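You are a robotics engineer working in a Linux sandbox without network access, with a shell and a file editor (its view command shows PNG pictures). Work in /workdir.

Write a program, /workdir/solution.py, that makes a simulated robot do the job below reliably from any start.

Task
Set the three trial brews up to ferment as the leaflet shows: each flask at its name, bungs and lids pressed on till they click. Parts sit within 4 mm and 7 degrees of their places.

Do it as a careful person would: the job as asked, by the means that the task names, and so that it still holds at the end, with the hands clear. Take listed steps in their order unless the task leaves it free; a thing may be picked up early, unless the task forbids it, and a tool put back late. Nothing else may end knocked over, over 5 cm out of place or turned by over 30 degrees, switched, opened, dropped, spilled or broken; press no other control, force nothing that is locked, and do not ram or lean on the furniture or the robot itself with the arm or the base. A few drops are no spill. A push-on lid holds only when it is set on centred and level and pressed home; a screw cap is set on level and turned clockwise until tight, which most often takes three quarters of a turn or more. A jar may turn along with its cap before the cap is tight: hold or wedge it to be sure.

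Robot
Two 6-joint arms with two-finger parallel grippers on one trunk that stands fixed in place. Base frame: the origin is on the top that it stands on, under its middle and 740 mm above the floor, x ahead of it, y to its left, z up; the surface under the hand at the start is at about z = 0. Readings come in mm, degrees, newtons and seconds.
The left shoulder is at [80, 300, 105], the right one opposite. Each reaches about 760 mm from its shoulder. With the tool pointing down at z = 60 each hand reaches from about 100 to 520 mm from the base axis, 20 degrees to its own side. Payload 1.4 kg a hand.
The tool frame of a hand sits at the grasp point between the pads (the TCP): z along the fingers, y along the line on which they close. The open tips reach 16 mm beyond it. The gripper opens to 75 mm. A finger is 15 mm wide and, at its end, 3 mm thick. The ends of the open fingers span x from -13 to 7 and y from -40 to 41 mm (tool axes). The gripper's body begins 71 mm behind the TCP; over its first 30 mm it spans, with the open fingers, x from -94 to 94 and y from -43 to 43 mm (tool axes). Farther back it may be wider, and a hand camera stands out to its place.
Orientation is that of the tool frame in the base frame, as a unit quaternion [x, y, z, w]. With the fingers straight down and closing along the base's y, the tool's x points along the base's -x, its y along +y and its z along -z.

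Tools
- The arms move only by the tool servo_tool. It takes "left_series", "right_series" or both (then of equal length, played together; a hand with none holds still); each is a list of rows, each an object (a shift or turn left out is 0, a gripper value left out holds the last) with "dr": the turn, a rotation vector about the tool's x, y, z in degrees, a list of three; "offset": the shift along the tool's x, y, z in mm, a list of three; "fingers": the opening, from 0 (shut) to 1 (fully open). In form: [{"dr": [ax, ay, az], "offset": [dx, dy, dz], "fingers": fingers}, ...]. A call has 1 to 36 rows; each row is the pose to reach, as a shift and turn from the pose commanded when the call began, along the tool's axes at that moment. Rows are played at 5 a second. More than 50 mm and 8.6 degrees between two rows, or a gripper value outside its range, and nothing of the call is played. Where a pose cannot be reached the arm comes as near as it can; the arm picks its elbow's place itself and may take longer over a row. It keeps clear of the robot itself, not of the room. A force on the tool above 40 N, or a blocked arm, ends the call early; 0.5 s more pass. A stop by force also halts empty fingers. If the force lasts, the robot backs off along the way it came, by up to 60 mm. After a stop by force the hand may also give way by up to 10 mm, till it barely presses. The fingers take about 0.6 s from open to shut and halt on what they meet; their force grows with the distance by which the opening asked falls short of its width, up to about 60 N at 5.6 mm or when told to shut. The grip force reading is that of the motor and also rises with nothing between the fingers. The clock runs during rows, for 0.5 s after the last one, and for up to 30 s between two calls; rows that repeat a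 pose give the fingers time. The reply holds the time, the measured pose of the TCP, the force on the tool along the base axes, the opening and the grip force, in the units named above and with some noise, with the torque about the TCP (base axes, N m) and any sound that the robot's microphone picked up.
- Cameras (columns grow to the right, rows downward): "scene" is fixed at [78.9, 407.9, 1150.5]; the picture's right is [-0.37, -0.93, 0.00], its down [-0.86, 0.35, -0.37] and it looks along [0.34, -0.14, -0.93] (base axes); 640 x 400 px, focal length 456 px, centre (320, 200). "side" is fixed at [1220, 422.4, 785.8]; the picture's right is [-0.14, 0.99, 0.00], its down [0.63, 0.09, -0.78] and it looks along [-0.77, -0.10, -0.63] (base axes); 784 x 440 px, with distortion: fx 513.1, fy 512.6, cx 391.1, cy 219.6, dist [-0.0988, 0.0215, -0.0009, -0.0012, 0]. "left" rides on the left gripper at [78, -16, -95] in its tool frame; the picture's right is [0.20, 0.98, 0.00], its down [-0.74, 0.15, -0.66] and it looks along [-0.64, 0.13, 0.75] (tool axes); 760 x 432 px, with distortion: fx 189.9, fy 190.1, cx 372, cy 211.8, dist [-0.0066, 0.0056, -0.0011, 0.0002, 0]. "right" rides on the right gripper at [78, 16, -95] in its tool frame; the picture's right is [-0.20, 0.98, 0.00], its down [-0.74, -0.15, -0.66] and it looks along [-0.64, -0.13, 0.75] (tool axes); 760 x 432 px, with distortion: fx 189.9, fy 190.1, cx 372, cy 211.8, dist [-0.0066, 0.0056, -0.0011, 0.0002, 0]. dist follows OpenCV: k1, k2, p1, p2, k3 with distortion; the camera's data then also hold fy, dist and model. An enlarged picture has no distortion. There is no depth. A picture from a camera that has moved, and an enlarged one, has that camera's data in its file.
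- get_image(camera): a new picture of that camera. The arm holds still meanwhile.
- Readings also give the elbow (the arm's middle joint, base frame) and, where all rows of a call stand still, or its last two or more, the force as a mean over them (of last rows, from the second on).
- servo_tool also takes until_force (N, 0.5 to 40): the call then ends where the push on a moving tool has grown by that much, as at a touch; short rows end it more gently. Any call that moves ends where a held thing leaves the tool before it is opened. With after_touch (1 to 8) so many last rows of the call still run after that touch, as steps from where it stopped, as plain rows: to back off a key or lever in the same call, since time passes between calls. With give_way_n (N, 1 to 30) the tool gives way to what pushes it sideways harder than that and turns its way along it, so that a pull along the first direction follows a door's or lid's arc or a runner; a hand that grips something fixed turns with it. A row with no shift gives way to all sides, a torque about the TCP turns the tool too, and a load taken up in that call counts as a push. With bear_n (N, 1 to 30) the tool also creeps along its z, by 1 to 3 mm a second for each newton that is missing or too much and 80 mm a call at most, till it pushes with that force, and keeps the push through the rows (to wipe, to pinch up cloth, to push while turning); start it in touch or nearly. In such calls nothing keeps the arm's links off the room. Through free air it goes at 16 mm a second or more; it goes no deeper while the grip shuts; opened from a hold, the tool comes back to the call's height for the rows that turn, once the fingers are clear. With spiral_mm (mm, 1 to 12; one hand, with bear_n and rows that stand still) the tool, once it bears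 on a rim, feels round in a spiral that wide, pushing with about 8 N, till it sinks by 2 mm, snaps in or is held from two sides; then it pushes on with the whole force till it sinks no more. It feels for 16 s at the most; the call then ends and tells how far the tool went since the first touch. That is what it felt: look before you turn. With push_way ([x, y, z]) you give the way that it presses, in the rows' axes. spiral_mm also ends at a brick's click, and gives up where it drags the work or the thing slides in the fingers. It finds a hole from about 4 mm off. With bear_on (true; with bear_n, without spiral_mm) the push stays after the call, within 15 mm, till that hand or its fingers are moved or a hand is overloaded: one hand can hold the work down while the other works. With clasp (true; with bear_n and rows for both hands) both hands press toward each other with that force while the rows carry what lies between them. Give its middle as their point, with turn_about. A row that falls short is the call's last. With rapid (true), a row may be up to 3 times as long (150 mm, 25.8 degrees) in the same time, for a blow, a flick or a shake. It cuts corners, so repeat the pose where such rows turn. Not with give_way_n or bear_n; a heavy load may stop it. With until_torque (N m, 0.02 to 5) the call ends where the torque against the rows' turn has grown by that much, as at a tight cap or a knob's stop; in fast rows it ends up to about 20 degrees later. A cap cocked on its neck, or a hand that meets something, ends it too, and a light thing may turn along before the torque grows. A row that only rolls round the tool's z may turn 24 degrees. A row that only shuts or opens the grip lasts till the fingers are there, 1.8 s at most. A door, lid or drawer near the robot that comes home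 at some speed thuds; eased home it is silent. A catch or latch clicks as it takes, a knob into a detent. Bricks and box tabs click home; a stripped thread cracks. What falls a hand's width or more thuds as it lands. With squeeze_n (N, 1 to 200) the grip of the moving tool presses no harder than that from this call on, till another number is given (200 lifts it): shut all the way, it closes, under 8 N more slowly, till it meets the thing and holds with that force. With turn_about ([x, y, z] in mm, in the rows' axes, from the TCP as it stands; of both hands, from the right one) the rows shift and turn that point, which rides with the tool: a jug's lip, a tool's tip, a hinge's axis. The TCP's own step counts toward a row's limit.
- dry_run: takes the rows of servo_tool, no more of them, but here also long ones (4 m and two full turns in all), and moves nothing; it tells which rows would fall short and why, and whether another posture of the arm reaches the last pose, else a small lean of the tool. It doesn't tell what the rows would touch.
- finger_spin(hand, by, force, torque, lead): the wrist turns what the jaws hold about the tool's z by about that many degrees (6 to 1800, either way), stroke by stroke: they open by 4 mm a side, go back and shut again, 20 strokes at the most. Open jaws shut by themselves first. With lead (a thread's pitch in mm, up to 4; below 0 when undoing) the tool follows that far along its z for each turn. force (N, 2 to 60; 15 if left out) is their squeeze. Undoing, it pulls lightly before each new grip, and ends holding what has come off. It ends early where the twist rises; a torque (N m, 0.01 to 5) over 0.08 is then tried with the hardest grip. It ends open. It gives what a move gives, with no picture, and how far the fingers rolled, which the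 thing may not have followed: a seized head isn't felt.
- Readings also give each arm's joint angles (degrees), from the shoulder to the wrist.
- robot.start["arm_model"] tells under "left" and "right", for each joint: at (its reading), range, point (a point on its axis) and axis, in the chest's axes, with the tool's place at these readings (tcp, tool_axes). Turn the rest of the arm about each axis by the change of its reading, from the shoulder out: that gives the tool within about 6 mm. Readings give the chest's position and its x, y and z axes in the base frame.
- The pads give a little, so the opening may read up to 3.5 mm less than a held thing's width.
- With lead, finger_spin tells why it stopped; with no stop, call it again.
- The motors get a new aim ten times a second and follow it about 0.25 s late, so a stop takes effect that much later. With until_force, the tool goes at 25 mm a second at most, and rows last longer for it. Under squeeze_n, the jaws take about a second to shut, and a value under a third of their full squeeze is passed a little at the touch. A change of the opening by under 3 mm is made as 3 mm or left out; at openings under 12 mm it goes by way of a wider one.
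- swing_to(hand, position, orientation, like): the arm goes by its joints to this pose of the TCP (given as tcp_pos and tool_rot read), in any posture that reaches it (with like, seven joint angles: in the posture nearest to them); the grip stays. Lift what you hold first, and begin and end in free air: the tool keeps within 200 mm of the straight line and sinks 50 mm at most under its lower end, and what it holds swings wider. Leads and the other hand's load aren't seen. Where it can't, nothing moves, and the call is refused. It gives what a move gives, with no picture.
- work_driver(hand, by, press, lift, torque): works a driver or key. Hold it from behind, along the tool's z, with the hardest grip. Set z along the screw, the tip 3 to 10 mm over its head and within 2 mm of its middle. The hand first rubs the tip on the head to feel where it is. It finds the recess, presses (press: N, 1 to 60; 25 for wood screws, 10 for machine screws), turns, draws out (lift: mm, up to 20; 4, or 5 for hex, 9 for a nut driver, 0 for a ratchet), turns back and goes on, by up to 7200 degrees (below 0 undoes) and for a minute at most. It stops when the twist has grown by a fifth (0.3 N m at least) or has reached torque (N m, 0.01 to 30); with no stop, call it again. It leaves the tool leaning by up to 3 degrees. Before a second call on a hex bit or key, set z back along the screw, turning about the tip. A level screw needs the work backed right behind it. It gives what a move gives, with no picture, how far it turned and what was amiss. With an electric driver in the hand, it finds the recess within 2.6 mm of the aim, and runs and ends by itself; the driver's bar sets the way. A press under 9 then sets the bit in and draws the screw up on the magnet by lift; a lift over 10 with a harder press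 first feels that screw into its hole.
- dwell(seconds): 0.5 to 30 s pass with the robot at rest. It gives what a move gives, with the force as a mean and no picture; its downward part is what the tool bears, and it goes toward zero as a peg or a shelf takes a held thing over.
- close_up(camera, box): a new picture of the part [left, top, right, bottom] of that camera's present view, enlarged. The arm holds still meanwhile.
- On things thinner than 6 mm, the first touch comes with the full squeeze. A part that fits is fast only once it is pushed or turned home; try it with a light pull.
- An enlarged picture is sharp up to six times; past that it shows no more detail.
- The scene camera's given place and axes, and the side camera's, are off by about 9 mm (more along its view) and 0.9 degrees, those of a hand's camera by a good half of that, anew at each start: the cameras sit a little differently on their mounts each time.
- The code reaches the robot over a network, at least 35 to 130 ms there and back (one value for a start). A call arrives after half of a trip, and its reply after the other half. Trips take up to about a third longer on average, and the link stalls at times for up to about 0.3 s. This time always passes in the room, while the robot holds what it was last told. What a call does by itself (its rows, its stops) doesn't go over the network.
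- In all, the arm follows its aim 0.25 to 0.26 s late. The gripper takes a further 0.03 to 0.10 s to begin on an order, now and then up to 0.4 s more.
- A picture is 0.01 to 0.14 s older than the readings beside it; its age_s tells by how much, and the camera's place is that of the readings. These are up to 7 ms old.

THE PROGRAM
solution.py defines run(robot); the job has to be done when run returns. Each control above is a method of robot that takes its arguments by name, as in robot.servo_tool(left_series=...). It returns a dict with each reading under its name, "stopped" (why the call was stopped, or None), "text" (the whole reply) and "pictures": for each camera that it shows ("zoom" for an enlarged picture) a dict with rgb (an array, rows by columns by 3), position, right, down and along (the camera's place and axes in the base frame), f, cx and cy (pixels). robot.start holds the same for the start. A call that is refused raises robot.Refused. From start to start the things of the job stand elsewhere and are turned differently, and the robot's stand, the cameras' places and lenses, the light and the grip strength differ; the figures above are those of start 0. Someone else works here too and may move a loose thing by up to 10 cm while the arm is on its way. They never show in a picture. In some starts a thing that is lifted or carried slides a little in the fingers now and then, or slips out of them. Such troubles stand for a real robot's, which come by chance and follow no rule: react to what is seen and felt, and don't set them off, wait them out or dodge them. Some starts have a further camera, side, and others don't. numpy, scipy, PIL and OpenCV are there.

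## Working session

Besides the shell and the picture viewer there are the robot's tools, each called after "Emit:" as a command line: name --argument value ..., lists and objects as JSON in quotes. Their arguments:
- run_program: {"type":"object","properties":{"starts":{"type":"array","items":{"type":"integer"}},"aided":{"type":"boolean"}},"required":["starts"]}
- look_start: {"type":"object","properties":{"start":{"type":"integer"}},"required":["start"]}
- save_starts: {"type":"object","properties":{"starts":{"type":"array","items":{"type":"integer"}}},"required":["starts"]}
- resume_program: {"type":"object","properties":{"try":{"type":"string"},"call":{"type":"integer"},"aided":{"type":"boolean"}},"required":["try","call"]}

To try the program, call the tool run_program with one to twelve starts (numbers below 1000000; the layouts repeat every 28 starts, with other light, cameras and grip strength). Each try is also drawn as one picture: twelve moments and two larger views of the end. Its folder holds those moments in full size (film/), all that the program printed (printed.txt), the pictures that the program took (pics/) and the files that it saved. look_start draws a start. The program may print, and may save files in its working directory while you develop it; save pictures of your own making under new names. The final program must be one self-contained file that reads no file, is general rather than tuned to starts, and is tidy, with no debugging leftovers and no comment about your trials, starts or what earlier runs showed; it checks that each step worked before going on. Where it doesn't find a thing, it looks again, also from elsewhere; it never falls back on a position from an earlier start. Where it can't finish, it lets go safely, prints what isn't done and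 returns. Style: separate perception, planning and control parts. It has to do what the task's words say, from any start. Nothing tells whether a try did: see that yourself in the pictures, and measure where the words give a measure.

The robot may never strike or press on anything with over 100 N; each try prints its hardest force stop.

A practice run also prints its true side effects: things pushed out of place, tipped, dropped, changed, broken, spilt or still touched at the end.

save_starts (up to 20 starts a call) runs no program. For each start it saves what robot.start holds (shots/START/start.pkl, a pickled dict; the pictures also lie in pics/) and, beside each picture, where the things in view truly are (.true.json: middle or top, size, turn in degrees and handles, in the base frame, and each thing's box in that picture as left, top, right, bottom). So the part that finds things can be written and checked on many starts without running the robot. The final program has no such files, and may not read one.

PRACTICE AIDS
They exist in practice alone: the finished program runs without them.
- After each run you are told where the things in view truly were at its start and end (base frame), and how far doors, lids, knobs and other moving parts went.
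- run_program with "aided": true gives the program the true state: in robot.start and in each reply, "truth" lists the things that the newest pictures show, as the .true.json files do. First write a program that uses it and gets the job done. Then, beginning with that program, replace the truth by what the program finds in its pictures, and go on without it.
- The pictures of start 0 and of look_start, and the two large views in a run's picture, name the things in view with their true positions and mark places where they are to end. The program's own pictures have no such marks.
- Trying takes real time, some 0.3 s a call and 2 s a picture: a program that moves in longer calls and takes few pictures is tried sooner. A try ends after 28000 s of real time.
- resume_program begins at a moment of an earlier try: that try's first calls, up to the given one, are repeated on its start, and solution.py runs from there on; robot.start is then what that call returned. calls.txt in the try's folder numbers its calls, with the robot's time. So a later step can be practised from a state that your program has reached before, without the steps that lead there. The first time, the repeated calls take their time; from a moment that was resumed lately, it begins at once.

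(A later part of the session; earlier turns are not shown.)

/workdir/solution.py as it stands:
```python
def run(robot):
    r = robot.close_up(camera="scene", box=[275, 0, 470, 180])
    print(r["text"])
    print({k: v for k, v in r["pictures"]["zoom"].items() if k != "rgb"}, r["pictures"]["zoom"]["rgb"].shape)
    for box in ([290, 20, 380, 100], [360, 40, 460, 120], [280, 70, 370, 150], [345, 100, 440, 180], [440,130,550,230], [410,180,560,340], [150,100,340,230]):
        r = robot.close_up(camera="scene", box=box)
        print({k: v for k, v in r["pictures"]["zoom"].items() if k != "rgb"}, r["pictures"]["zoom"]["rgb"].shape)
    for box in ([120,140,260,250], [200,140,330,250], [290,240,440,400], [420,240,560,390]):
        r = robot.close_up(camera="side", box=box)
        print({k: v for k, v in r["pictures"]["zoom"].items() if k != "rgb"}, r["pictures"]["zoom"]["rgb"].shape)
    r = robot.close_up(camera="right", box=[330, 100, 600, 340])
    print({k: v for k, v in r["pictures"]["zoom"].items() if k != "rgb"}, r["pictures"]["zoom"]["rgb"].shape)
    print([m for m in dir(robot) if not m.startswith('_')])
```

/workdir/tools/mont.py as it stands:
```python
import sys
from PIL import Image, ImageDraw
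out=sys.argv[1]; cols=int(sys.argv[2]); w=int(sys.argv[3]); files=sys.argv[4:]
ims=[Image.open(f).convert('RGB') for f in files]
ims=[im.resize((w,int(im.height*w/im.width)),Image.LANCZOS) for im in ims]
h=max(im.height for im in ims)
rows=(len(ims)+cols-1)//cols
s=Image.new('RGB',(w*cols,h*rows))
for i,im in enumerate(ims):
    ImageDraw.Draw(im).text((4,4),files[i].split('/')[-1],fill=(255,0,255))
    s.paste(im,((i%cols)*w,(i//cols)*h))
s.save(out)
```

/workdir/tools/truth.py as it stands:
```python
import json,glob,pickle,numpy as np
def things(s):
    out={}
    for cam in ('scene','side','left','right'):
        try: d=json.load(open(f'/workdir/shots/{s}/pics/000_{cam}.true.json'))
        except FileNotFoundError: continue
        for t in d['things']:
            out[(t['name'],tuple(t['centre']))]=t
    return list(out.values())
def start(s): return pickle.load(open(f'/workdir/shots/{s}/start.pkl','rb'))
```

View /workdir/runs/005_start27/pics/000_scene.png

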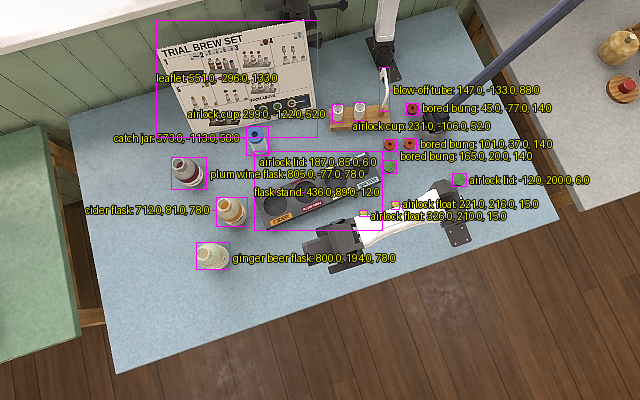

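View /workdir/runs/004_start0/film.png

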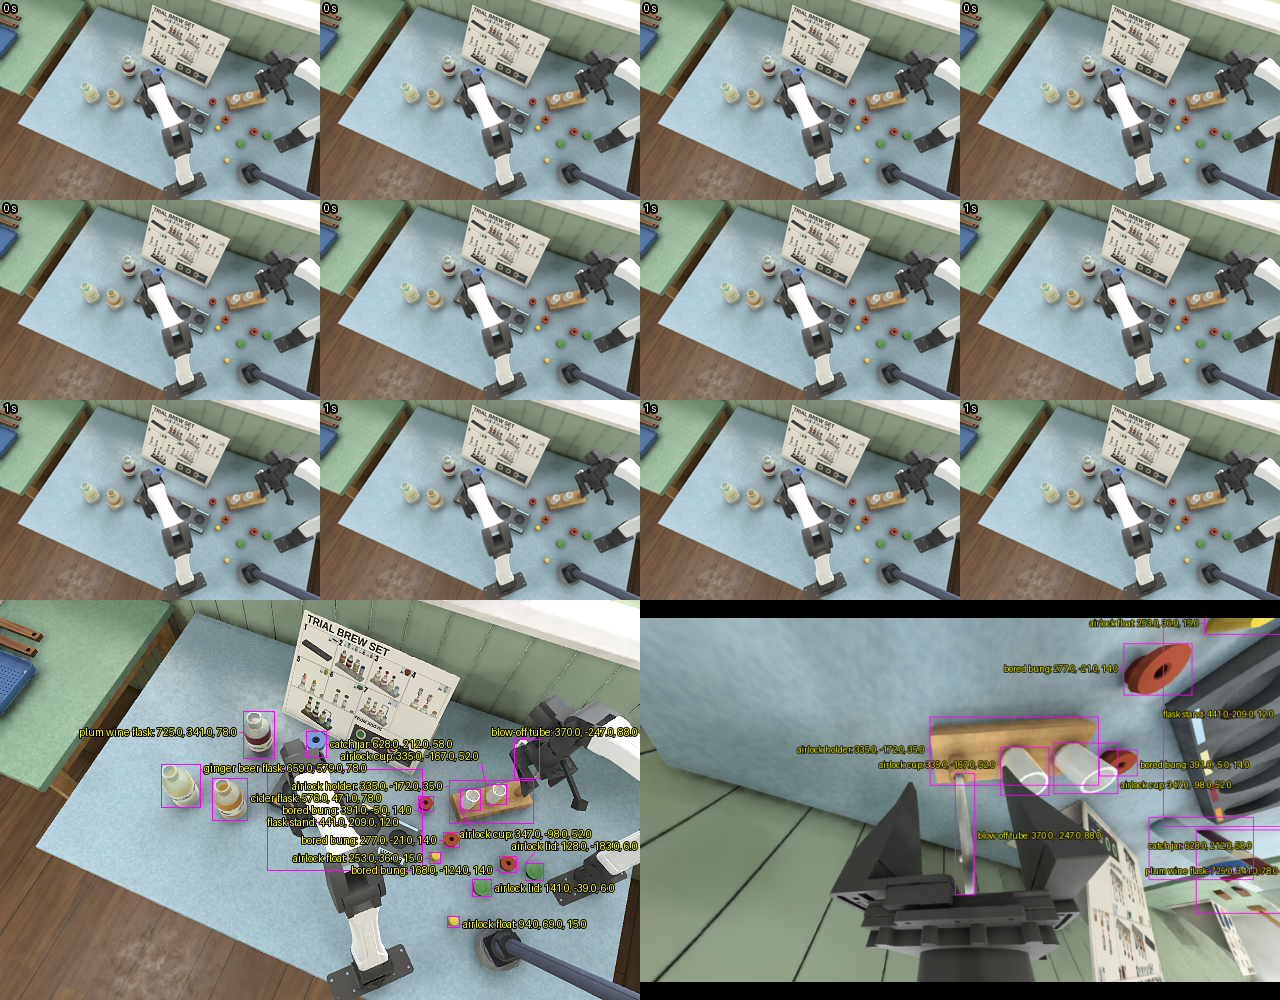

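```bash
cd /workdir; cat > tools/k0.py <<'EOF'
import sys; sys.path.insert(0,'/workdir/tools')
from truth import *
from scipy.spatial.transform import Rotation as Ro
np.set_printoptions(precision=3,suppress=True,linewidth=160)
def at_q(m,q):
    P=np.array(m['point']);A=np.array(m['axis']);at=np.array(m['at'])
    R=np.eye(3);t=np.zeros(3);PP=[];AA=[]
    for i in range(7):
        PP.append(R@P[i]+t);AA.append(R@A[i])
        if i==2: continue
        a=A[i]/np.linalg.norm(A[i])
        r=Ro.from_rotvec(a*np.radians(q[i]-at[i])).as_matrix()
        t=t+R@(P[i]-r@P[i]);R=R@r
    return np.array(PP),np.array(AA),R@np.array(m['tcp'])+t,(R@np.array(m['tool_axes']).T)
for side in('left','right'):
    res=[at_q(start(s)['arm_model'][side],[0,0,0,90,90,90,0]) for s in range(28)]
    for k in range(4):
        X=np.array([r[k] for r in res]); print(side,k);print(X.mean(0));print('std',X.std(0).max())
for s in range(5):
    d=start(s); print(d['left_tcp_pos'],d['arm_model']['left']['tcp'],d['chest position'], d['left_elbow'], d['arm_model']['left']['point'][3])
    for side in ('left','right'):
        p=d['pictures'][side]; R=Ro.from_quat(d[side+'_tool_rot']).as_matrix()
        print(side,R.T@(p['position']-d[side+'_tcp_pos']),R.T@p['right'],R.T@p['down'],R.T@p['along'],p['f'],p['cx'],p['cy'],p['dist'])
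EOF
python3 tools/k0.py
```

```text
left 0
[[ 60.    300.    -40.9  ]
 [ 80.001 299.977  -0.   ]
 [ 80.001 299.977  -0.   ]
 [ 79.975 299.978 264.036]
 [324.983 299.965 324.04 ]
 [364.483 299.994 250.032]
 [324.979 299.997 214.731]]
std 0.03707256373299834
left 1
[[ 0.  0. -1.]
 [ 0.  1.  0.]
 [ 0.  0.  0.]
 [ 0.  1.  0.]
 [ 0.  1. -0.]
 [ 1. -0.  0.]
 [-0. -0.  1.]]
std 0.0001006091891007482
left 2
[280.975 300.002  83.73 ]
std 0.04535050108953297
left 3
[[-1.  0.  0.]
 [ 0.  1.  0.]
 [-0.  0. -1.]]
std 0.0001035879920377997
right 0
[[  60.    -300.     -40.9  ]
 [  80.008 -299.978   -0.   ]
 [  80.008 -299.978   -0.   ]
 [  79.985 -299.981  264.027]
 [ 324.987 -299.975  324.03 ]
 [ 364.493 -300.     250.027]
 [ 324.995 -300.001  214.731]]
std 0.04168949387379703
right 1
[[ 0.  0.  1.]
 [-0.  1.  0.]
 [ 0.  0.  0.]
 [-0.  1. -0.]
 [-0.  1. -0.]
 [-1. -0.  0.]
 [-0.  0. -1.]]
std 0.00010121258985355213
right 2
[ 280.987 -300.001   83.736]
std 0.03562052477061237
right 3
[[-1. -0. -0.]
 [-0.  1.  0.]
 [ 0.  0. -1.]]
std 9.206116385857672e-05
[398.9, 294.9, 108.9] [398.7, 295.0, 3.9] [0.1, 0.1, 105.0] [193.2, 299.0, 344.1] [192.9, 298.7, 238.7]
left [ 77.952 -17.071 -94.725] [ 0.202  0.979 -0.   ] [-0.739  0.153 -0.656] [-0.643  0.133  0.755] 189.9 372.0 211.8 [-0.007  0.006 -0.001  0.     0.   ]
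right [ 78.145  16.935 -94.226] [-0.203  0.979 -0.001] [-0.739 -0.154 -0.656] [-0.643 -0.133  0.754] 189.9 372.0 211.8 [-0.007  0.006 -0.001  0.     0.   ]
[397.2, 295.7, 112.3] [397.2, 295.6, 7.4] [-0.0, 0.2, 105.0] [192.9, 299.0, 344.1] [192.9, 298.9, 238.7]
left [ 77.093 -15.369 -95.088] [0.201 0.98  0.002] [-0.74   0.153 -0.655] [-0.642  0.13   0.755] 189.9 372.0 211.8 [-0.007  0.006 -0.001  0.     0.   ]
right [ 78.012  15.71  -94.381] [-0.205  0.979  0.002] [-0.739 -0.153 -0.656] [-0.642 -0.136  0.755] 189.9 372.0 211.8 [-0.007  0.006 -0.001  0.     0.   ]
[396.1, 295.8, 112.8] [396.3, 295.8, 7.8] [-0.2, -0.2, 105.0] [193.1, 298.8, 343.9] [192.9, 298.9, 238.7]
left [ 77.869 -14.566 -94.776] [ 0.201  0.98  -0.001] [-0.739  0.151 -0.657] [-0.643  0.133  0.754] 189.9 372.0 211.8 [-0.007  0.006 -0.001  0.     0.   ]
right [ 77.632  15.216 -94.195] [-0.204  0.979 -0.   ] [-0.738 -0.154 -0.657] [-0.643 -0.134  0.754] 189.9 372.0 211.8 [-0.007  0.006 -0.001  0.     0.   ]
[392.8, 295.4, 113.2] [393.0, 295.3, 8.3] [0.2, 0.0, 105.0] [193.0, 298.9, 344.2] [192.9, 298.9, 238.7]
left [ 77.248 -14.87  -95.261] [ 0.204  0.979 -0.001] [-0.739  0.153 -0.656] [-0.643  0.135  0.754] 189.9 372.0 211.8 [-0.007  0.006 -0.001  0.     0.   ]
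right [ 77.851  15.1   -94.308] [-0.201  0.979 -0.001] [-0.738 -0.152 -0.657] [-0.644 -0.131  0.754] 189.9 372.0 211.8 [-0.007  0.006 -0.001  0.     0.   ]
[398.3, 295.3, 112.8] [398.4, 295.5, 7.8] [0.1, -0.2, 105.0] [193.0, 299.1, 344.0] [192.9, 298.8, 238.7]
left [ 76.885 -16.609 -94.806] [ 0.201  0.98  -0.002] [-0.739  0.15  -0.656] [-0.643  0.133  0.755] 189.9 372.0 211.8 [-0.007  0.006 -0.001  0.     0.   ]
right [ 78.348  16.791 -94.008] [-0.204  0.979 -0.001] [-0.738 -0.154 -0.657] [-0.643 -0.133  0.754] 189.9 372.0 211.8 [-0.007  0.006 -0.001  0.     0.   ]
```

```bash
cd /workdir; cat > tools/kin.py <<'EOF'
import numpy as np
from scipy.spatial.transform import Rotation as Ro
def Rx(a): c,s=np.cos(a),np.sin(a); return np.array([[1,0,0],[0,c,-s],[0,s,c]])
def Ry(a): c,s=np.cos(a),np.sin(a); return np.array([[c,0,s],[0,1,0],[-s,0,c]])
def Rz(a): c,s=np.cos(a),np.sin(a); return np.array([[c,-s,0],[s,c,0],[0,0,1]])
R0=np.diag([-1.,1,-1])
BASE={'left':np.array([60.,300,0]),'right':np.array([60.,-300,0])}
def from_reading(side,q):
    s=1 if side=='left' else -1
    return np.radians([-s*q[0],q[1],q[3]-90,q[4]-90,s*(q[5]-90),s*q[6]])
def to_reading(side,a):
    s=1 if side=='left' else -1
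    a=np.degrees(a)
    return [-s*a[0],a[1],0.,a[2]+90,a[3]+90,s*a[4]+90,s*a[5]]
def limits(side):
    lo=np.array([-173 if side=='left' else -148,-88,-88,-178,-88,-118.]);hi=np.array([148 if side=='left' else 173,118,85,-2,88,118.])
    return np.radians(lo),np.radians(hi)
def chain(side,a):
    R1=Rz(a[0]);p1=BASE[side];p2=p1+R1@[20,0,105]
    R2=R1@Ry(a[1]);p3=p2+R2@[0,0,264]
    R3=R2@Ry(a[2]);p4=p3+R3@[245,0,60]
    R4=R3@Ry(a[3]);p5=p4+R4@[0,0,-74]
    R5=R4@Rx(a[4]);R6=R5@Rz(a[5]);p=p5+R6@[-44,0,-166.3]
    return np.array([p1,p2,p3,p4,p5,p5]),np.array([R1[:,2],R2[:,1],R3[:,1],R4[:,1],R5[:,0],R6[:,2]]),p,R6@R0
def fk(side,a): return chain(side,a)[2:]
def jac(side,a):
    P,A,p,R=chain(side,a)
    return np.vstack([np.cross(A,p-P).T,A.T])
L3=np.hypot(245,60);G3=np.arctan2(245,60)
def ik(side,p,R,margin=0.):
    Rf=R@R0;W=p-Rf@[-44,0,-166.3]-BASE[side]
    a1=np.arctan2(W[1],W[0]);M=Rz(-a1)@Rf
    a5=np.arcsin(np.clip(-M[1,2],-1,1));phi=np.arctan2(M[0,2],M[2,2]);a6=np.arctan2(M[1,0],M[1,1])
    r=np.hypot(W[0],W[1])-20+74*np.sin(phi);z=W[2]-105+74*np.cos(phi)
    c=(r*r+z*z-264**2-L3**2)/(2*264*L3)
    if abs(c)>1: return None
    e=np.arccos(c);a2=np.arctan2(r,z)-np.arctan2(L3*np.sin(e),264+L3*np.cos(e));a3=e-G3
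    a=np.array([a1,a2,a3,phi-a2-a3,a5,a6]);lo,hi=limits(side)
    if (a<lo+margin).any() or (a>hi-margin).any(): return None
    return a
def tool(az,th):
    return Rz(np.radians(az))@Ry(-np.radians(th))@R0
EOF
python3 - <<'EOF'
import sys; sys.path.insert(0,'tools')
from truth import *; from kin import *
np.set_printoptions(precision=2,suppress=True,linewidth=160)
for s in (0,22,27):
    d=start(s)
    for side in('left','right'):
        a=from_reading(side,d[side+'_joint angles']);p,R=fk(side,a)
        print(p-d[side+'_tcp_pos'],np.degrees(Ro.from_matrix(R.T@Ro.from_quat(d[side+'_tool_rot']).as_matrix()).as_rotvec()),np.degrees(ik(side,p,R)-a))
for z in (10,20,80,110,145,175,215,250,290,320):
    row=[]
    for r in (150,180,220,260,300,350,400,450,500,560,600,650,700,740,770):
        ok=[th for th in range(-10,111,1) if ik('left',np.array([60.+r,300,z]),tool(0,th),np.radians(4)) is not None]
        row.append(f'{r}:{ok[0]}-{ok[-1]}' if ok else f'{r}:-')
    print('z',z,' '.join(row))
EOF
```

```text
[-0.44  0.01  0.07] [-0.05 -0.03 -0.1 ] [-0.  0.  0. -0. -0.  0.]
[-0.06  0.08 -0.09] [ 0.04 -0.03 -0.03] [ 0.  0. -0.  0.  0.  0.]
[ 0.08 -0.18  0.03] [ 0.06  0.05 -0.14] [ 0. -0.  0. -0. -0.  0.]
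[-0.15  0.07  0.05] [-0.07  0.    0.01] [-0. -0.  0. -0.  0.  0.]
[0.03 0.13 0.32] [ 0.07  0.1  -0.01] [-0.  0. -0.  0. -0.  0.]
[-0.08  0.07 -0.17] [-0.06  0.15 -0.03] [-0.  0. -0.  0.  0.  0.]
z 10 150:-10-46 180:-10-46 220:-10-50 260:-10-55 300:-10-62 350:-10-76 400:-10-79 450:-2-83 500:8-87 560:21-92 600:30-97 650:42-104 700:55-110 740:68-110 770:85-102
z 20 150:-10-49 180:-10-50 220:-10-52 260:-10-57 300:-10-64 350:-10-78 400:-10-81 450:-1-84 500:8-88 560:22-93 600:31-98 650:43-104 700:55-110 740:68-110 770:84-104
z 80 150:-10-54 180:-10-61 220:-10-69 260:-10-70 300:-10-74 350:-8-84 400:-2-89 450:5-91 500:14-94 560:27-99 600:36-103 650:47-109 700:59-110 740:71-110 770:85-110
z 110 150:-10-58 180:-10-65 220:-10-76 260:-10-77 300:-8-80 350:-3-89 400:2-94 450:9-95 500:18-98 560:30-102 600:39-106 650:49-110 700:62-110 740:74-110 770:87-110
z 145 150:-2-63 180:-4-69 220:-5-80 260:-3-85 300:-1-87 350:3-96 400:8-99 450:14-100 500:22-102 560:34-106 600:42-109 650:53-110 700:65-110 740:77-110 770:91-110
z 175 150:9-68 180:6-74 220:4-84 260:4-92 300:5-94 350:9-103 400:13-104 450:19-104 500:26-106 560:38-109 600:46-110 650:56-110 700:68-110 740:80-110 770:95-110
z 215 150:22-75 180:18-80 220:15-91 260:14-102 300:14-103 350:16-110 400:20-109 450:25-110 500:32-110 560:43-110 600:51-110 650:61-110 700:73-110 740:85-110 770:102-110
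z 250 150:32-75 180:27-87 220:23-98 260:22-110 300:22-110 350:23-110 400:26-110 450:31-110 500:38-110 560:49-110 600:56-110 650:66-110 700:77-110 740:90-110 770:-
z 290 150:41-75 180:36-95 220:33-108 260:30-110 300:30-110 350:31-110 400:33-110 450:38-110 500:45-110 560:55-110 600:62-110 650:72-110 700:83-110 740:97-110 770:-
z 320 150:47-75 180:43-102 220:39-110 260:37-110 300:36-110 350:37-110 400:39-110 450:44-110 500:51-110 560:60-110 600:67-110 650:76-110 700:88-110 740:105-110 770:-
```

```bash
cd /workdir; cat > tools/lab.py <<'EOF'
import time, pickle
LOG=[]
def strip(r): return {k:v for k,v in r.items() if k!='pictures'}
class Lab:
    def __init__(s,robot):
        s.robot=robot; s.r=robot.start; s.cmd={}
        for side in ('left','right'):
            s.cmd[side]=(np.array(s.r[side+'_tcp_pos']),Ro.from_quat(s.r[side+'_tool_rot']).as_matrix())
    def call(s,name,tag=None,**kw):
        t=time.time(); r=getattr(s.robot,name)(**kw)
        if 'time_s' in r: s.r=r
        LOG.append(dict(name=name,tag=tag,kw=kw,r=strip(r),cmd=dict(s.cmd),dt=time.time()-t,pics={c:{k:v for k,v in p.items() if k!='rgb'} for c,p in r.get('pictures',{}).items()}))
        return r
    def q(s,side): return from_reading(side,s.r[side+'_joint angles'])
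    def swing(s,side,p,R,tag=None):
        a=ik(side,np.array(p,float),R)
        s.cmd[side]=(np.array(p,float),R)
        return s.call('swing_to',tag,hand=side,position=[float(x) for x in p],orientation=[float(x) for x in Ro.from_matrix(R).as_quat()],like=[float(x) for x in to_reading(side,a)])
    def rows(s,side,poses,fingers=None,tag=None,**kw):
        p0,R0_=s.cmd[side]; rows=[]
        for p,R in poses:
            row=dict(offset=[float(x) for x in R0_.T@(p-p0)],dr=[float(x) for x in np.degrees(Ro.from_matrix(R0_.T@R).as_rotvec())])
            if fingers is not None: row['fingers']=fingers
            rows.append(row)
        s.cmd[side]=poses[-1]
        return s.call('servo_tool',tag,**{side+'_series':rows},**kw)
    def line(s,side,p,R=None,step=30,hold=0,**kw):
        p0,Ra=s.cmd[side]; p=np.array(p,float); R=Ra if R is None else R
        w=Ro.from_matrix(Ra.T@R).as_rotvec()
        n=int(max(1,np.ceil(np.linalg.norm(p-p0)/step),np.ceil(np.degrees(np.linalg.norm(w))/(step/5))))
        return s.rows(side,[(p0+(p-p0)*k/n,Ra@Ro.from_rotvec(w*k/n).as_matrix()) for k in list(range(1,n+1))+[n]*hold],**kw)
    def report(s,side,tag=''):
        p,R=s.cmd[side]; a=ik(side,p,R); q=s.q(side)
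        print(tag,'t',s.r['time_s'],'q',np.degrees(q).round(1),'dq',None if a is None else np.degrees(q-a).round(2),'dp',(np.array(s.r[side+'_tcp_pos'])-p).round(1),'F',s.r[side+'_force'],'T',s.r[side+'_ft_torque'],s.r['stopped'] or '')
    def zoom(s,cam,P,half,tag=None):
        c=s.robot.start['pictures'][cam]; d=np.array(P)-c['position']; z=d@c['along']
        u=c['cx']+c['f']*(d@c['right'])/z; v=c['cy']+c['f']*(d@c['down'])/z; h=half*c['f']/z
        H,W=c['rgb'].shape[:2]
        return s.call('close_up',tag,camera=cam,box=[int(max(0,u-h)),int(max(0,v-h)),int(min(W,u+h)),int(min(H,v+h))])
    def save(s): pickle.dump(LOG,open('log.pkl','wb'))
np.set_printoptions(precision=2,suppress=True,linewidth=200)
EOF
cat > tools/e1.py <<'EOF'
def run(robot):
    L=Lab(robot); t0=time.time()
    r=L.swing('left',[380,330,300],tool(10,60)); print(r['text']); print(list(r['pictures'])); L.report('left','swing')
    r=L.line('left',[380,330,320]); print(r['text']); print(list(r['pictures'])); L.report('left','up20')
    r=L.call('dwell',seconds=1); L.report('left','dwell')
    r=L.call('get_image',camera='left'); print(r['text'], list(r))
    c=np.array([400,330,330.])
    L.line('left',c,tool(10,90)); L.report('left','horiz')
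    L.zoom('scene',c+[-80,0,0],140); L.zoom('side',c+[-80,0,0],140)
    L.line('left',c,tool(10,90)@Rz(np.pi/2)); L.report('left','roll')
    L.zoom('scene',c+[-80,0,0],140); L.zoom('side',c+[-80,0,0],140)
    L.line('left',c,fingers=0.,hold=4); L.report('left','shut'); print(L.r['text'])
    L.zoom('scene',c+[-80,0,0],140); L.zoom('side',c+[-80,0,0],140)
    L.line('left',c,tool(10,90)); L.report('left','horiz')
    L.zoom('scene',c+[-80,0,0],140); L.zoom('side',c+[-80,0,0],140)
    L.call('get_image',camera='left')
    c=np.array([480,330,260.])
    L.line('left',c,tool(4,45)); L.report('left','45')
    for ax in range(3):
        for d in (1,2,3,4,6,8,6,4,2,0,-2,-4,-6,-8,0):
            e=np.zeros(3); e[ax]=d
            L.line('left',c+e,hold=1); L.report('left',f'ax{ax} {d}')
    L.save()
    for n in set(l['name'] for l in LOG): print(n,np.mean([l['dt'] for l in LOG if l['name']==n]))
    print('real',time.time()-t0)
EOF
cat tools/kin.py tools/lab.py tools/e1.py > solution.py
```

```text
(no output)
```

Emit:
run_program --starts '[0]'

```text
start 0: the program ran to its end; ended at 63 s after 63 calls; force stops 0; side effects: none; picture: runs/006_start0/film.png
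truly, at the start (base frame, mm): flask stand middle [441.0, 209.0, 12.0], turned -139.0 degrees; cider flask middle [576.0, 471.0, 78.0], turned -145.0 degrees; plum wine flask middle [725.0, 341.0, 78.0], turned -140.0 degrees; ginger beer flask middle [659.0, 579.0, 78.0], turned -106.0 degrees; catch jar middle [628.0, 212.0, 58.0], turned -134.0 degrees; airlock cup middle [347.0, -98.0, 52.0], turned -99.0 degrees; airlock float middle [253.0, 36.0, 15.0], turned -136.0 degrees; airlock cup middle [335.0, -167.0, 52.0], turned -99.0 degrees; airlock float middle [94.0, 69.0, 15.0], turned -147.0 degrees; blow-off tube middle [370.0, -247.0, 88.0], turned 173.0 degrees; bored bung middle [391.0, -5.0, 14.0], turned -153.0 degrees; bored bung middle [277.0, -21.0, 14.0], turned -101.0 degrees; bored bung middle [168.0, -124.0, 14.0], turned -133.0 degrees; airlock lid middle [141.0, -39.0, 6.0], turned -133.0 degrees; airlock lid middle [128.0, -183.0, 6.0], turned -140.0 degrees; airlock holder middle [335.0, -172.0, 35.0], turned -99.0 degrees
truly, at the end (base frame, mm): flask stand middle [441.0, 209.0, 12.0], turned -139.0 degrees; cider flask middle [576.0, 471.0, 78.0], turned -145.0 degrees; plum wine flask middle [725.0, 341.0, 78.0], turned -140.0 degrees; ginger beer flask middle [659.0, 579.0, 78.0], turned -106.0 degrees; catch jar middle [628.0, 212.0, 58.0], turned -134.0 degrees; airlock cup middle [347.0, -98.0, 52.0], turned -99.0 degrees; airlock float middle [253.0, 36.0, 15.0], turned -136.0 degrees; airlock cup middle [335.0, -167.0, 52.0], turned -99.0 degrees; airlock float middle [94.0, 69.0, 15.0], turned -147.0 degrees; blow-off tube middle [370.0, -247.0, 88.0], turned 173.0 degrees; bored bung middle [391.0, -5.0, 14.0], turned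 -153.0 degrees; bored bung middle [277.0, -21.0, 14.0], turned -101.0 degrees; bored bung middle [168.0, -124.0, 14.0], turned -133.0 degrees; airlock lid middle [141.0, -39.0, 6.0], turned -133.0 degrees; airlock lid middle [128.0, -183.0, 6.0], turned -140.0 degrees; airlock holder middle [335.0, -172.0, 35.0], turned -99.0 degrees

ax2 1 t 49.1 q [  3.7   5.7 -13.7 -37.3   0.1   0.2] dq [-0.41 -0.48  0.74 -0.56  0.18  0.28] dp [-0.5 -2.3  0.1] F [-1.1, -0.6, -1.7] T [0.01, -0.01, 0.04] 
ax2 2 t 50.1 q [  3.7   5.8 -14.1 -37.1   0.1   0.2] dq [-0.41 -0.47  0.69 -0.61  0.18  0.28] dp [-0.1 -2.3  0.6] F [-3.7, -0.9, -3.2] T [0.0, -0.06, 0.03] 
ax2 3 t 51.1 q [  3.8   5.9 -14.5 -36.9   0.1   0.2] dq [-0.31 -0.47  0.64 -0.67  0.18  0.28] dp [ 0.2 -2.1  0.7] F [-2.9, -1.0, -3.0] T [0.01, -0.06, 0.02] 
ax2 4 t 52.1 q [  3.8   5.9 -14.8 -36.7   0.1   0.2] dq [-0.31 -0.56  0.69 -0.73  0.18  0.28] dp [-0.3 -1.6  0.8] F [-2.6, -0.6, -2.8] T [0.0, -0.06, 0.02] 
ax2 6 t 53.1 q [  3.8   6.1 -15.5 -36.1   0.1   0.2] dq [-0.31 -0.56  0.71 -0.65  0.18  0.28] dp [-0.4 -1.7  0.9] F [-3.4, -0.8, -3.2] T [0.0, -0.03, 0.03] 
ax2 8 t 54.1 q [  3.8   6.2 -15.9 -35.8   0.1   0.2] dq [-0.31 -0.66  1.03 -0.87  0.18  0.28] dp [-0.3 -1.8  0.1] F [-2.9, 0.2, -2.6] T [0.01, -0.04, 0.01] 
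ax2 6 t 55.1 q [  3.8   6.2 -15.9 -35.8   0.1   0.2] dq [-0.31 -0.46  0.31 -0.35  0.18  0.28] dp [-0.3 -1.8  2.2] F [0.1, -0.5, 0.4] T [0.0, 0.01, 0.0] 
ax2 4 t 56.1 q [  3.9   6.2 -15.9 -35.8   0.1   0.2] dq [-0.21 -0.26 -0.41  0.17  0.18  0.28] dp [-0.3 -1.4  4.1] F [0.7, -0.7, 0.6] T [0.04, 0.02, 0.04] 
ax2 2 t 57.1 q [  4.    6.2 -15.2 -36.    0.1   0.1] dq [-0.11 -0.07 -0.41  0.49  0.18  0.18] dp [-1.2 -0.6  1.7] F [1.4, -0.6, 1.8] T [0.02, 0.05, 0.03] 
ax2 0 t 58.0 q [  4.    6.2 -14.7 -36.3   0.1   0.2] dq [-0.11  0.11 -0.61  0.7   0.18  0.28] dp [-0.7 -0.8  1.5] F [1.1, -0.2, 2.0] T [0.01, 0.02, 0.04] 
ax2 -2 t 59.0 q [  4.    6.2 -13.8 -36.8   0.1   0.2] dq [-0.11  0.29 -0.4   0.71  0.18  0.28] dp [-0.8 -0.6 -1.2] F [1.8, 0.5, 1.4] T [0.0, 0.06, 0.02] 
ax2 -4 t 60.0 q [  4.    6.2 -13.2 -37.3   0.1   0.2] dq [-0.11  0.46 -0.48  0.71  0.18  0.28] dp [-0.2 -0.7 -1.8] F [2.9, 0.2, 2.6] T [-0.03, 0.04, 0.03] 
ax2 -6 t 61.0 q [  4.    6.1 -12.2 -38.    0.1   0.2] dq [-0.11  0.53 -0.15  0.52  0.18  0.28] dp [ 0.1 -0.6 -4.2] F [2.3, 0.9, 2.9] T [-0.04, 0.05, 0.04] 
ax2 -8 t 62.0 q [  4.    6.  -11.7 -38.4   0.1   0.2] dq [-0.11  0.6  -0.32  0.62  0.18  0.28] dp [ 0.2 -0.7 -3.9] F [3.1, 0.1, 3.0] T [0.01, 0.04, 0.02] 
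ax2 0 t 63.0 q [  4.    6.1 -13.2 -37.5   0.1   0.2] dq [-0.11  0.01  0.89 -0.5   0.18  0.28] dp [ 0.  -0.7 -4.3] F [-1.0, 0.5, -1.3] T [0.0, -0.06, 0.03] 
close_up 0.8660786747932434
swing_to 1.420884370803833
servo_tool 1.1939649207919252
get_image 1.322681188583374
dwell 1.323758840560913
real 73.29927778244019
```

```bash
cd /workdir; D=$(ls -d runs/* | tail -1); echo $D; ls $D $D/pics; cat $D/printed.txt
```

```text
runs/006_start0
runs/006_start0:
calls.txt
film
film.png
log.pkl
pics
printed.txt
solution.py

runs/006_start0/pics:
000_left.json
000_left.png
000_right.json
000_right.png
000_scene.json
000_scene.png
000_side.json
000_side.png
004_left.json
004_left.png
007_zoom.json
007_zoom.png
008_zoom.json
008_zoom.png
010_zoom.json
010_zoom.png
011_zoom.json
011_zoom.png
014_zoom.json
014_zoom.png
015_zoom.json
015_zoom.png
017_zoom.json
017_zoom.png
018_zoom.json
018_zoom.png
019_left.json
019_left.png
time_s: 1.4
left_tcp_pos: [379.7, 328.1, 301.6]
left_tool_rot: [-0.071, 0.864, 0.041, 0.497]
left_force: [-0.5, 0.3, -0.4]
left_ft_torque: [0.02, -0.02, -0.08]
left_width: 75.0
left_finger_force: 0.0
left_joint angles: [-2.4, -24.4, 0.0, 101.1, 43.6, 96.1, 3.5]
left_elbow: [-28.9, 296.0, 346.0]
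right_tcp_pos: [297.2, -246.1, 126.6]
right_tool_rot: [-0.003, 1.0, -0.008, -0.016]
right_force: [0.9, 0.4, -0.1]
right_ft_torque: [0.01, 0.0, 0.03]
right_width: 75.0
right_finger_force: 0.1
right_joint angles: [11.2, 4.9, 0.0, 99.5, 77.6, 90.5, 10.9]
right_elbow: [101.9, -291.9, 368.0]
chest position: [0.1, 0.1, 105.0]
chest axes: [[1.0, 0.0001, 0.0], [-0.0001, 1.0, 0.0], [0.0, 0.0, 1.0]]
[]
swing t 1.4 q [  2.4 -24.4  11.1 -46.4   6.1   3.5] dq [-0.12  0.07 -0.46  0.48 -0.37 -0.25] dp [-0.3 -1.9  1.6] F [-0.5, 0.3, -0.4] T [0.02, -0.02, -0.08] 
time_s: 2.2
left_tcp_pos: [380.3, 328.9, 318.2]
left_tool_rot: [-0.071, 0.862, 0.042, 0.5]
left_force: [-2.2, -0.8, -3.0]
left_ft_torque: [0.02, -0.09, 0.0]
left_width: 75.0
left_finger_force: 0.0
left_joint angles: [-2.4, -22.7, 0.0, 96.2, 46.5, 96.2, 3.5]
left_elbow: [-21.9, 297.0, 348.9]
right_tcp_pos: [297.3, -246.2, 126.6]
right_tool_rot: [-0.003, 1.0, -0.008, -0.016]
right_force: [0.0, 0.4, -0.5]
right_ft_torque: [0.01, 0.0, 0.0]
right_width: 75.0
right_finger_force: 0.1
right_joint angles: [11.2, 4.9, 0.0, 99.5, 77.6, 90.5, 10.9]
right_elbow: [101.9, -291.9, 368.0]
left joints allow a turn about the tool's z of: [120.0, -120.0]
chest position: [0.1, 0.1, 105.0]
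chest axes: [[1.0, 0.0, 0.0], [0.0, 1.0, 0.0], [0.0, 0.0, 1.0]]
[]
up20 t 2.2 q [  2.4 -22.7   6.2 -43.5   6.2   3.5] dq [-0.12 -0.33  0.92 -0.8  -0.27 -0.25] dp [ 0.3 -1.1 -1.8] F [-2.2, -0.8, -3.0] T [0.02, -0.09, 0.0] 
dwell t 3.8 q [  2.4 -22.7   6.1 -43.5   6.2   3.5] dq [-0.12 -0.33  0.82 -0.8  -0.27 -0.25] dp [ 0.4 -1.2 -1.6] F [-0.1, -0.5, -1.7] T [-0.02, -0.04, 0.04] 
taken ['stopped', 'text', 'taken', 'pictures']
horiz t 5.6 q [  0.8 -37.4  36.8 -88.7   9.    0.4] dq [ 0.44  0.6  -0.97  1.07 -0.64  0.4 ] dp [1.2 0.4 0.4] F [1.1, 0.0, 3.2] T [-0.02, 0.08, 0.01] 
roll t 9.6 q [ -12.6  -36.8   47.  -100.5   22.7  -89.9] dq [ 0.33 -0.24 -0.38  0.32 -0.23  0.1 ] dp [-0.7  1.8  2.5] F [-1.3, -0.5, -0.2] T [-0.03, 0.0, 0.02] 
shut t 11.9 q [ -12.8  -36.7   47.1 -100.6   23.   -89.9] dq [ 0.13 -0.14 -0.28  0.22  0.07  0.1 ] dp [-0.7  0.8  2.4] F [-0.4, 0.4, -0.1] T [0.02, -0.01, -0.05] 
time_s: 11.9
left_tcp_pos: [399.3, 330.8, 332.4]
left_tool_rot: [0.452, 0.542, 0.542, 0.456]
left_force: [-0.4, 0.4, -0.1]
left_mean force: [-0.32, 0.96, 0.07]
left_ft_torque: [0.02, -0.01, -0.05]
left_width: 0.0
left_finger_force: 42.6
left_joint angles: [12.8, -36.7, 0.0, 137.1, -10.6, 113.0, -89.9]
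left_elbow: [-74.0, 330.9, 316.9]
right_tcp_pos: [297.3, -246.2, 126.6]
right_tool_rot: [-0.003, 1.0, -0.008, -0.016]
right_force: [0.0, -0.4, 0.2]
right_mean force: [0.14, 0.24, -0.15]
right_ft_torque: [0.0, -0.05, 0.03]
right_width: 75.0
right_finger_force: 0.1
right_joint angles: [11.2, 4.9, 0.0, 99.5, 77.6, 90.5, 10.9]
right_elbow: [101.9, -291.9, 368.0]
left joints allow a turn about the tool's z of: [20.0, -200.0]
chest position: [0.1, 0.1, 105.0]
chest axes: [[1.0, 0.0, 0.0], [0.0, 1.0, 0.0], [0.0, 0.0, 1.0]]
horiz t 15.9 q [ -0.1 -37.8  38.1 -89.9  10.1  -0.5] dq [-0.46  0.2   0.33 -0.13  0.46 -0.5 ] dp [ 1.  -1.  -3.4] F [0.3, -1.5, -1.8] T [0.04, -0.06, 0.04] 
45 t 18.3 q [  3.7   5.4 -13.5 -37.6   0.5   0.5] dq [-0.41 -0.69  0.59 -0.6   0.58  0.58] dp [-1.  -1.8  2.4] F [-2.6, -0.3, -3.3] T [-0.04, -0.05, 0.03] 
ax0 1 t 19.3 q [  3.7   5.7 -13.7 -37.6   0.5   0.4] dq [-0.4  -0.62  0.65 -0.63  0.57  0.47] dp [-0.6 -1.7  1.5] F [-2.4, -1.2, -3.1] T [-0.01, -0.07, 0.01] 
ax0 2 t 20.3 q [  3.7   6.  -14.  -37.6   0.5   0.4] dq [-0.38 -0.54  0.6  -0.66  0.56  0.46] dp [-0.2 -1.9  1.8] F [0.2, 0.6, -0.8] T [0.0, -0.05, -0.01] 
ax0 3 t 21.4 q [  3.7   6.  -14.  -37.6   0.5   0.4] dq [-0.37 -0.77  0.86 -0.69  0.55  0.45] dp [-1.1 -1.4  1.7] F [-1.8, -0.9, -1.7] T [0.0, -0.03, 0.02] 
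ax0 4 t 22.4 q [  3.7   6.3 -14.3 -37.5   0.5   0.4] dq [-0.36 -0.7   0.82 -0.62  0.54  0.44] dp [-1.2 -1.6  1.1] F [-3.5, -0.6, -5.4] T [-0.03, -0.07, 0.03] 
ax0 6 t 23.3 q [  3.7   6.7 -14.8 -37.6   0.5   0.4] dq [-0.34 -0.76  0.85 -0.78  0.53  0.43] dp [-1.1 -1.   1.6] F [-2.8, -1.3, -3.4] T [-0.01, -0.06, 0.04] 
ax0 8 t 24.3 q [  3.7   7.2 -15.1 -37.5   0.5   0.4] dq [-0.31 -0.72  1.08 -0.75  0.51  0.41] dp [-1.4 -1.1  0.6] F [-3.3, -1.0, -2.9] T [-0.01, -0.09, 0.03] 
ax0 6 t 25.3 q [  3.7   7.1 -15.2 -37.5   0.5   0.4] dq [-0.34 -0.36  0.45 -0.68  0.53  0.43] dp [ 0.5 -1.3  0.8] F [0.5, 0.7, -1.1] T [-0.03, -0.01, 0.01] 
ax0 4 t 26.3 q [  3.8   7.1 -15.2 -37.4   0.5   0.4] dq [-0.26  0.1  -0.08 -0.52  0.54  0.44] dp [ 2.4 -1.   1. ] F [1.0, -0.3, 1.0] T [-0.03, -0.01, 0.01] 
ax0 2 t 27.3 q [  3.7   7.1 -14.8 -37.4   0.5   0.4] dq [-0.38  0.56 -0.2  -0.46  0.56  0.46] dp [ 3.7 -1.1 -1.2] F [2.5, 0.5, 2.9] T [0.0, -0.02, 0.03] 
ax0 0 t 28.3 q [  3.8   6.8 -14.4 -37.4   0.2   0.2] dq [-0.31  0.71 -0.31 -0.4   0.28  0.28] dp [ 3.9 -1.2 -2. ] F [2.7, -0.6, 0.7] T [-0.01, -0.01, -0.01] 
ax0 -2 t 29.3 q [  3.9   6.6 -14.2 -37.4   0.1   0.1] dq [-0.23  0.96 -0.62 -0.35  0.19  0.19] dp [ 4.8 -1.3 -1.6] F [2.4, -0.5, 1.6] T [0.04, -0.02, 0.02] 
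ax0 -4 t 30.3 q [  3.9   5.8 -13.2 -37.3   0.1   0.1] dq [-0.26  0.62 -0.12 -0.2   0.21  0.21] dp [ 2.6 -1.4 -3. ] F [3.2, -0.3, 2.1] T [0.02, 0.02, 0.02] 
ax0 -6 t 31.2 q [  3.8   5.5 -12.9 -37.3   0.1   0.2] dq [-0.38  0.77 -0.31 -0.16  0.23  0.33] dp [ 3.2 -1.7 -2.8] F [2.4, 0.0, 2.2] T [0.0, 0.01, 0.05] 
ax0 -8 t 32.2 q [  3.9   5.  -12.6 -37.3   0.1   0.1] dq [-0.31  0.72 -0.5  -0.12  0.25  0.25] dp [ 3.2 -1.9 -1.6] F [2.2, -1.2, 1.2] T [-0.02, -0.03, 0.01] 
ax0 0 t 33.2 q [  3.9   5.4 -13.4 -37.4   0.1   0.2] dq [-0.21 -0.69  0.69 -0.4   0.18  0.28] dp [-1.6 -1.5  1.1] F [-2.5, -0.1, -2.1] T [-0.02, -0.01, 0.01] 
ax1 1 t 34.2 q [  3.9   5.4 -13.5 -37.4   0.1   0.1] dq [-0.38 -0.71  0.61 -0.4   0.3   0.3 ] dp [-1.4 -2.2  1.5] F [-2.5, -0.3, -1.6] T [0.0, -0.03, 0.05] 
ax1 2 t 35.2 q [  4.1   5.6 -13.5 -37.4   0.1   0.1] dq [-0.35 -0.52  0.63 -0.41  0.42  0.42] dp [-1.1 -2.3  0.5] F [-2.3, -1.3, -2.6] T [0.02, 0.02, 0.04] 
ax1 3 t 36.2 q [  4.3   5.6 -13.5 -37.4  -0.1   0. ] dq [-0.32 -0.54  0.65 -0.41  0.34  0.44] dp [-1.2 -1.8  0.6] F [-1.8, -0.7, -2.3] T [0.0, -0.05, 0.02] 
ax1 4 t 37.2 q [  4.4   5.7 -13.6 -37.4  -0.1  -0.1] dq [-0.39 -0.46  0.57 -0.41  0.46  0.46] dp [-0.9 -1.9  0.4] F [-4.4, -1.0, -2.8] T [0.01, 0.04, 0.04] 
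ax1 6 t 38.2 q [  4.6   5.7 -13.6 -37.3  -0.3  -0.2] dq [-0.53 -0.5   0.62 -0.32  0.5   0.6 ] dp [-1.1 -2.8  0.8] F [-2.1, 0.2, -2.5] T [-0.02, -0.04, 0.01] 
ax1 8 t 39.1 q [  5.1   5.7 -13.7 -37.3  -0.6  -0.6] dq [-0.37 -0.54  0.57 -0.33  0.44  0.44] dp [-1.  -1.7  0.9] F [-1.9, -0.5, -2.3] T [0.03, -0.02, 0.02] 
ax1 6 t 40.1 q [  5.    5.7 -13.7 -37.3  -0.6  -0.6] dq [-0.13 -0.5   0.52 -0.32  0.2   0.2 ] dp [-1.2 -0.5  1.1] F [-2.2, -1.6, -1.7] T [0.03, -0.04, -0.04] 
ax1 4 t 41.1 q [  4.8   5.7 -13.7 -37.3  -0.5  -0.5] dq [ 0.01 -0.46  0.47 -0.31  0.06  0.06] dp [-1.2  0.1  0.9] F [-1.3, 0.9, 0.1] T [-0.03, -0.04, -0.02] 
ax1 2 t 42.1 q [  4.6   5.7 -13.7 -37.3  -0.5  -0.5] dq [ 0.15 -0.42  0.43 -0.31 -0.18 -0.18] dp [-0.7  1.   0.9] F [-2.5, 0.0, -1.0] T [-0.01, -0.04, -0.01] 
ax1 0 t 43.1 q [  4.2   5.7 -13.7 -37.3  -0.3  -0.3] dq [ 0.09 -0.39  0.39 -0.3  -0.22 -0.22] dp [-0.7  0.5  0.9] F [-0.9, 1.1, -0.8] T [0.04, -0.02, -0.04] 
ax1 -2 t 44.1 q [  3.9   5.7 -13.7 -37.3  -0.1  -0.1] dq [ 0.13 -0.36  0.36 -0.3  -0.27 -0.27] dp [-0.4  0.5  1. ] F [0.0, 0.8, -0.2] T [-0.02, -0.03, -0.03] 
ax1 -4 t 45.1 q [  3.6   5.7 -13.7 -37.3   0.1   0.1] dq [ 0.18 -0.33  0.32 -0.3  -0.31 -0.31] dp [-0.4  0.8  1.3] F [-0.1, 0.1, -0.2] T [0.0, -0.06, -0.03] 
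ax1 -6 t 46.1 q [  3.3   5.7 -13.7 -37.3   0.3   0.3] dq [ 0.22 -0.3   0.3  -0.3  -0.35 -0.35] dp [-0.3  1.   1. ] F [-1.0, 0.4, -0.4] T [0.0, -0.02, -0.07] 
ax1 -8 t 47.1 q [  3.    5.7 -13.7 -37.3   0.5   0.5] dq [ 0.26 -0.28  0.27 -0.3  -0.39 -0.39] dp [-0.1  0.9  1. ] F [-0.9, 2.1, 0.4] T [0.02, -0.03, -0.04] 
ax1 0 t 48.1 q [  3.7   5.7 -13.7 -37.3   0.1   0.2] dq [-0.41 -0.39  0.39 -0.3   0.18  0.28] dp [-0.5 -2.4  1.1] F [-0.6, -0.8, -1.5] T [-0.01, 0.0, 0.01] 
ax2 1 t 49.1 q [  3.7   5.7 -13.7 -37.3   0.1   0.2] dq [-0.41 -0.48  0.74 -0.56  0.18  0.28] dp [-0.5 -2.3  0.1] F [-1.1, -0.6, -1.7] T [0.01, -0.01, 0.04] 
ax2 2 t 50.1 q [  3.7   5.8 -14.1 -37.1   0.1   0.2] dq [-0.41 -0.47  0.69 -0.61  0.18  0.28] dp [-0.1 -2.3  0.6] F [-3.7, -0.9, -3.2] T [0.0, -0.06, 0.03] 
ax2 3 t 51.1 q [  3.8   5.9 -14.5 -36.9   0.1   0.2] dq [-0.31 -0.47  0.64 -0.67  0.18  0.28] dp [ 0.2 -2.1  0.7] F [-2.9, -1.0, -3.0] T [0.01, -0.06, 0.02] 
ax2 4 t 52.1 q [  3.8   5.9 -14.8 -36.7   0.1   0.2] dq [-0.31 -0.56  0.69 -0.73  0.18  0.28] dp [-0.3 -1.6  0.8] F [-2.6, -0.6, -2.8] T [0.0, -0.06, 0.02] 
ax2 6 t 53.1 q [  3.8   6.1 -15.5 -36.1   0.1   0.2] dq [-0.31 -0.56  0.71 -0.65  0.18  0.28] dp [-0.4 -1.7  0.9] F [-3.4, -0.8, -3.2] T [0.0, -0.03, 0.03] 
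ax2 8 t 54.1 q [  3.8   6.2 -15.9 -35.8   0.1   0.2] dq [-0.31 -0.66  1.03 -0.87  0.18  0.28] dp [-0.3 -1.8  0.1] F [-2.9, 0.2, -2.6] T [0.01, -0.04, 0.01] 
ax2 6 t 55.1 q [  3.8   6.2 -15.9 -35.8   0.1   0.2] dq [-0.31 -0.46  0.31 -0.35  0.18  0.28] dp [-0.3 -1.8  2.2] F [0.1, -0.5, 0.4] T [0.0, 0.01, 0.0] 
ax2 4 t 56.1 q [  3.9   6.2 -15.9 -35.8   0.1   0.2] dq [-0.21 -0.26 -0.41  0.17  0.18  0.28] dp [-0.3 -1.4  4.1] F [0.7, -0.7, 0.6] T [0.04, 0.02, 0.04] 
ax2 2 t 57.1 q [  4.    6.2 -15.2 -36.    0.1   0.1] dq [-0.11 -0.07 -0.41  0.49  0.18  0.18] dp [-1.2 -0.6  1.7] F [1.4, -0.6, 1.8] T [0.02, 0.05, 0.03] 
ax2 0 t 58.0 q [  4.    6.2 -14.7 -36.3   0.1   0.2] dq [-0.11  0.11 -0.61  0.7   0.18  0.28] dp [-0.7 -0.8  1.5] F [1.1, -0.2, 2.0] T [0.01, 0.02, 0.04] 
ax2 -2 t 59.0 q [  4.    6.2 -13.8 -36.8   0.1   0.2] dq [-0.11  0.29 -0.4   0.71  0.18  0.28] dp [-0.8 -0.6 -1.2] F [1.8, 0.5, 1.4] T [0.0, 0.06, 0.02] 
ax2 -4 t 60.0 q [  4.    6.2 -13.2 -37.3   0.1   0.2] dq [-0.11  0.46 -0.48  0.71  0.18  0.28] dp [-0.2 -0.7 -1.8] F [2.9, 0.2, 2.6] T [-0.03, 0.04, 0.03] 
ax2 -6 t 61.0 q [  4.    6.1 -12.2 -38.    0.1   0.2] dq [-0.11  0.53 -0.15  0.52  0.18  0.28] dp [ 0.1 -0.6 -4.2] F [2.3, 0.9, 2.9] T [-0.04, 0.05, 0.04] 
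ax2 -8 t 62.0 q [  4.    6.  -11.7 -38.4   0.1   0.2] dq [-0.11  0.6  -0.32  0.62  0.18  0.28] dp [ 0.2 -0.7 -3.9] F [3.1, 0.1, 3.0] T [0.01, 0.04, 0.02] 
ax2 0 t 63.0 q [  4.    6.1 -13.2 -37.5   0.1   0.2] dq [-0.11  0.01  0.89 -0.5   0.18  0.28] dp [ 0.  -0.7 -4.3] F [-1.0, 0.5, -1.3] T [0.0, -0.06, 0.03] 
close_up 0.8660786747932434
swing_to 1.420884370803833
servo_tool 1.1939649207919252
get_image 1.322681188583374
dwell 1.323758840560913
real 73.29927778244019
```

```bash
cd /workdir; P=runs/006_start0/pics; python3 tools/mont.py out/a.png 3 640 $P/007_zoom.png $P/010_zoom.png $P/014_zoom.png $P/008_zoom.png $P/011_zoom.png $P/015_zoom.png $P/017_zoom.png $P/004_left.png $P/019_left.png
```

```text
(no output)
```

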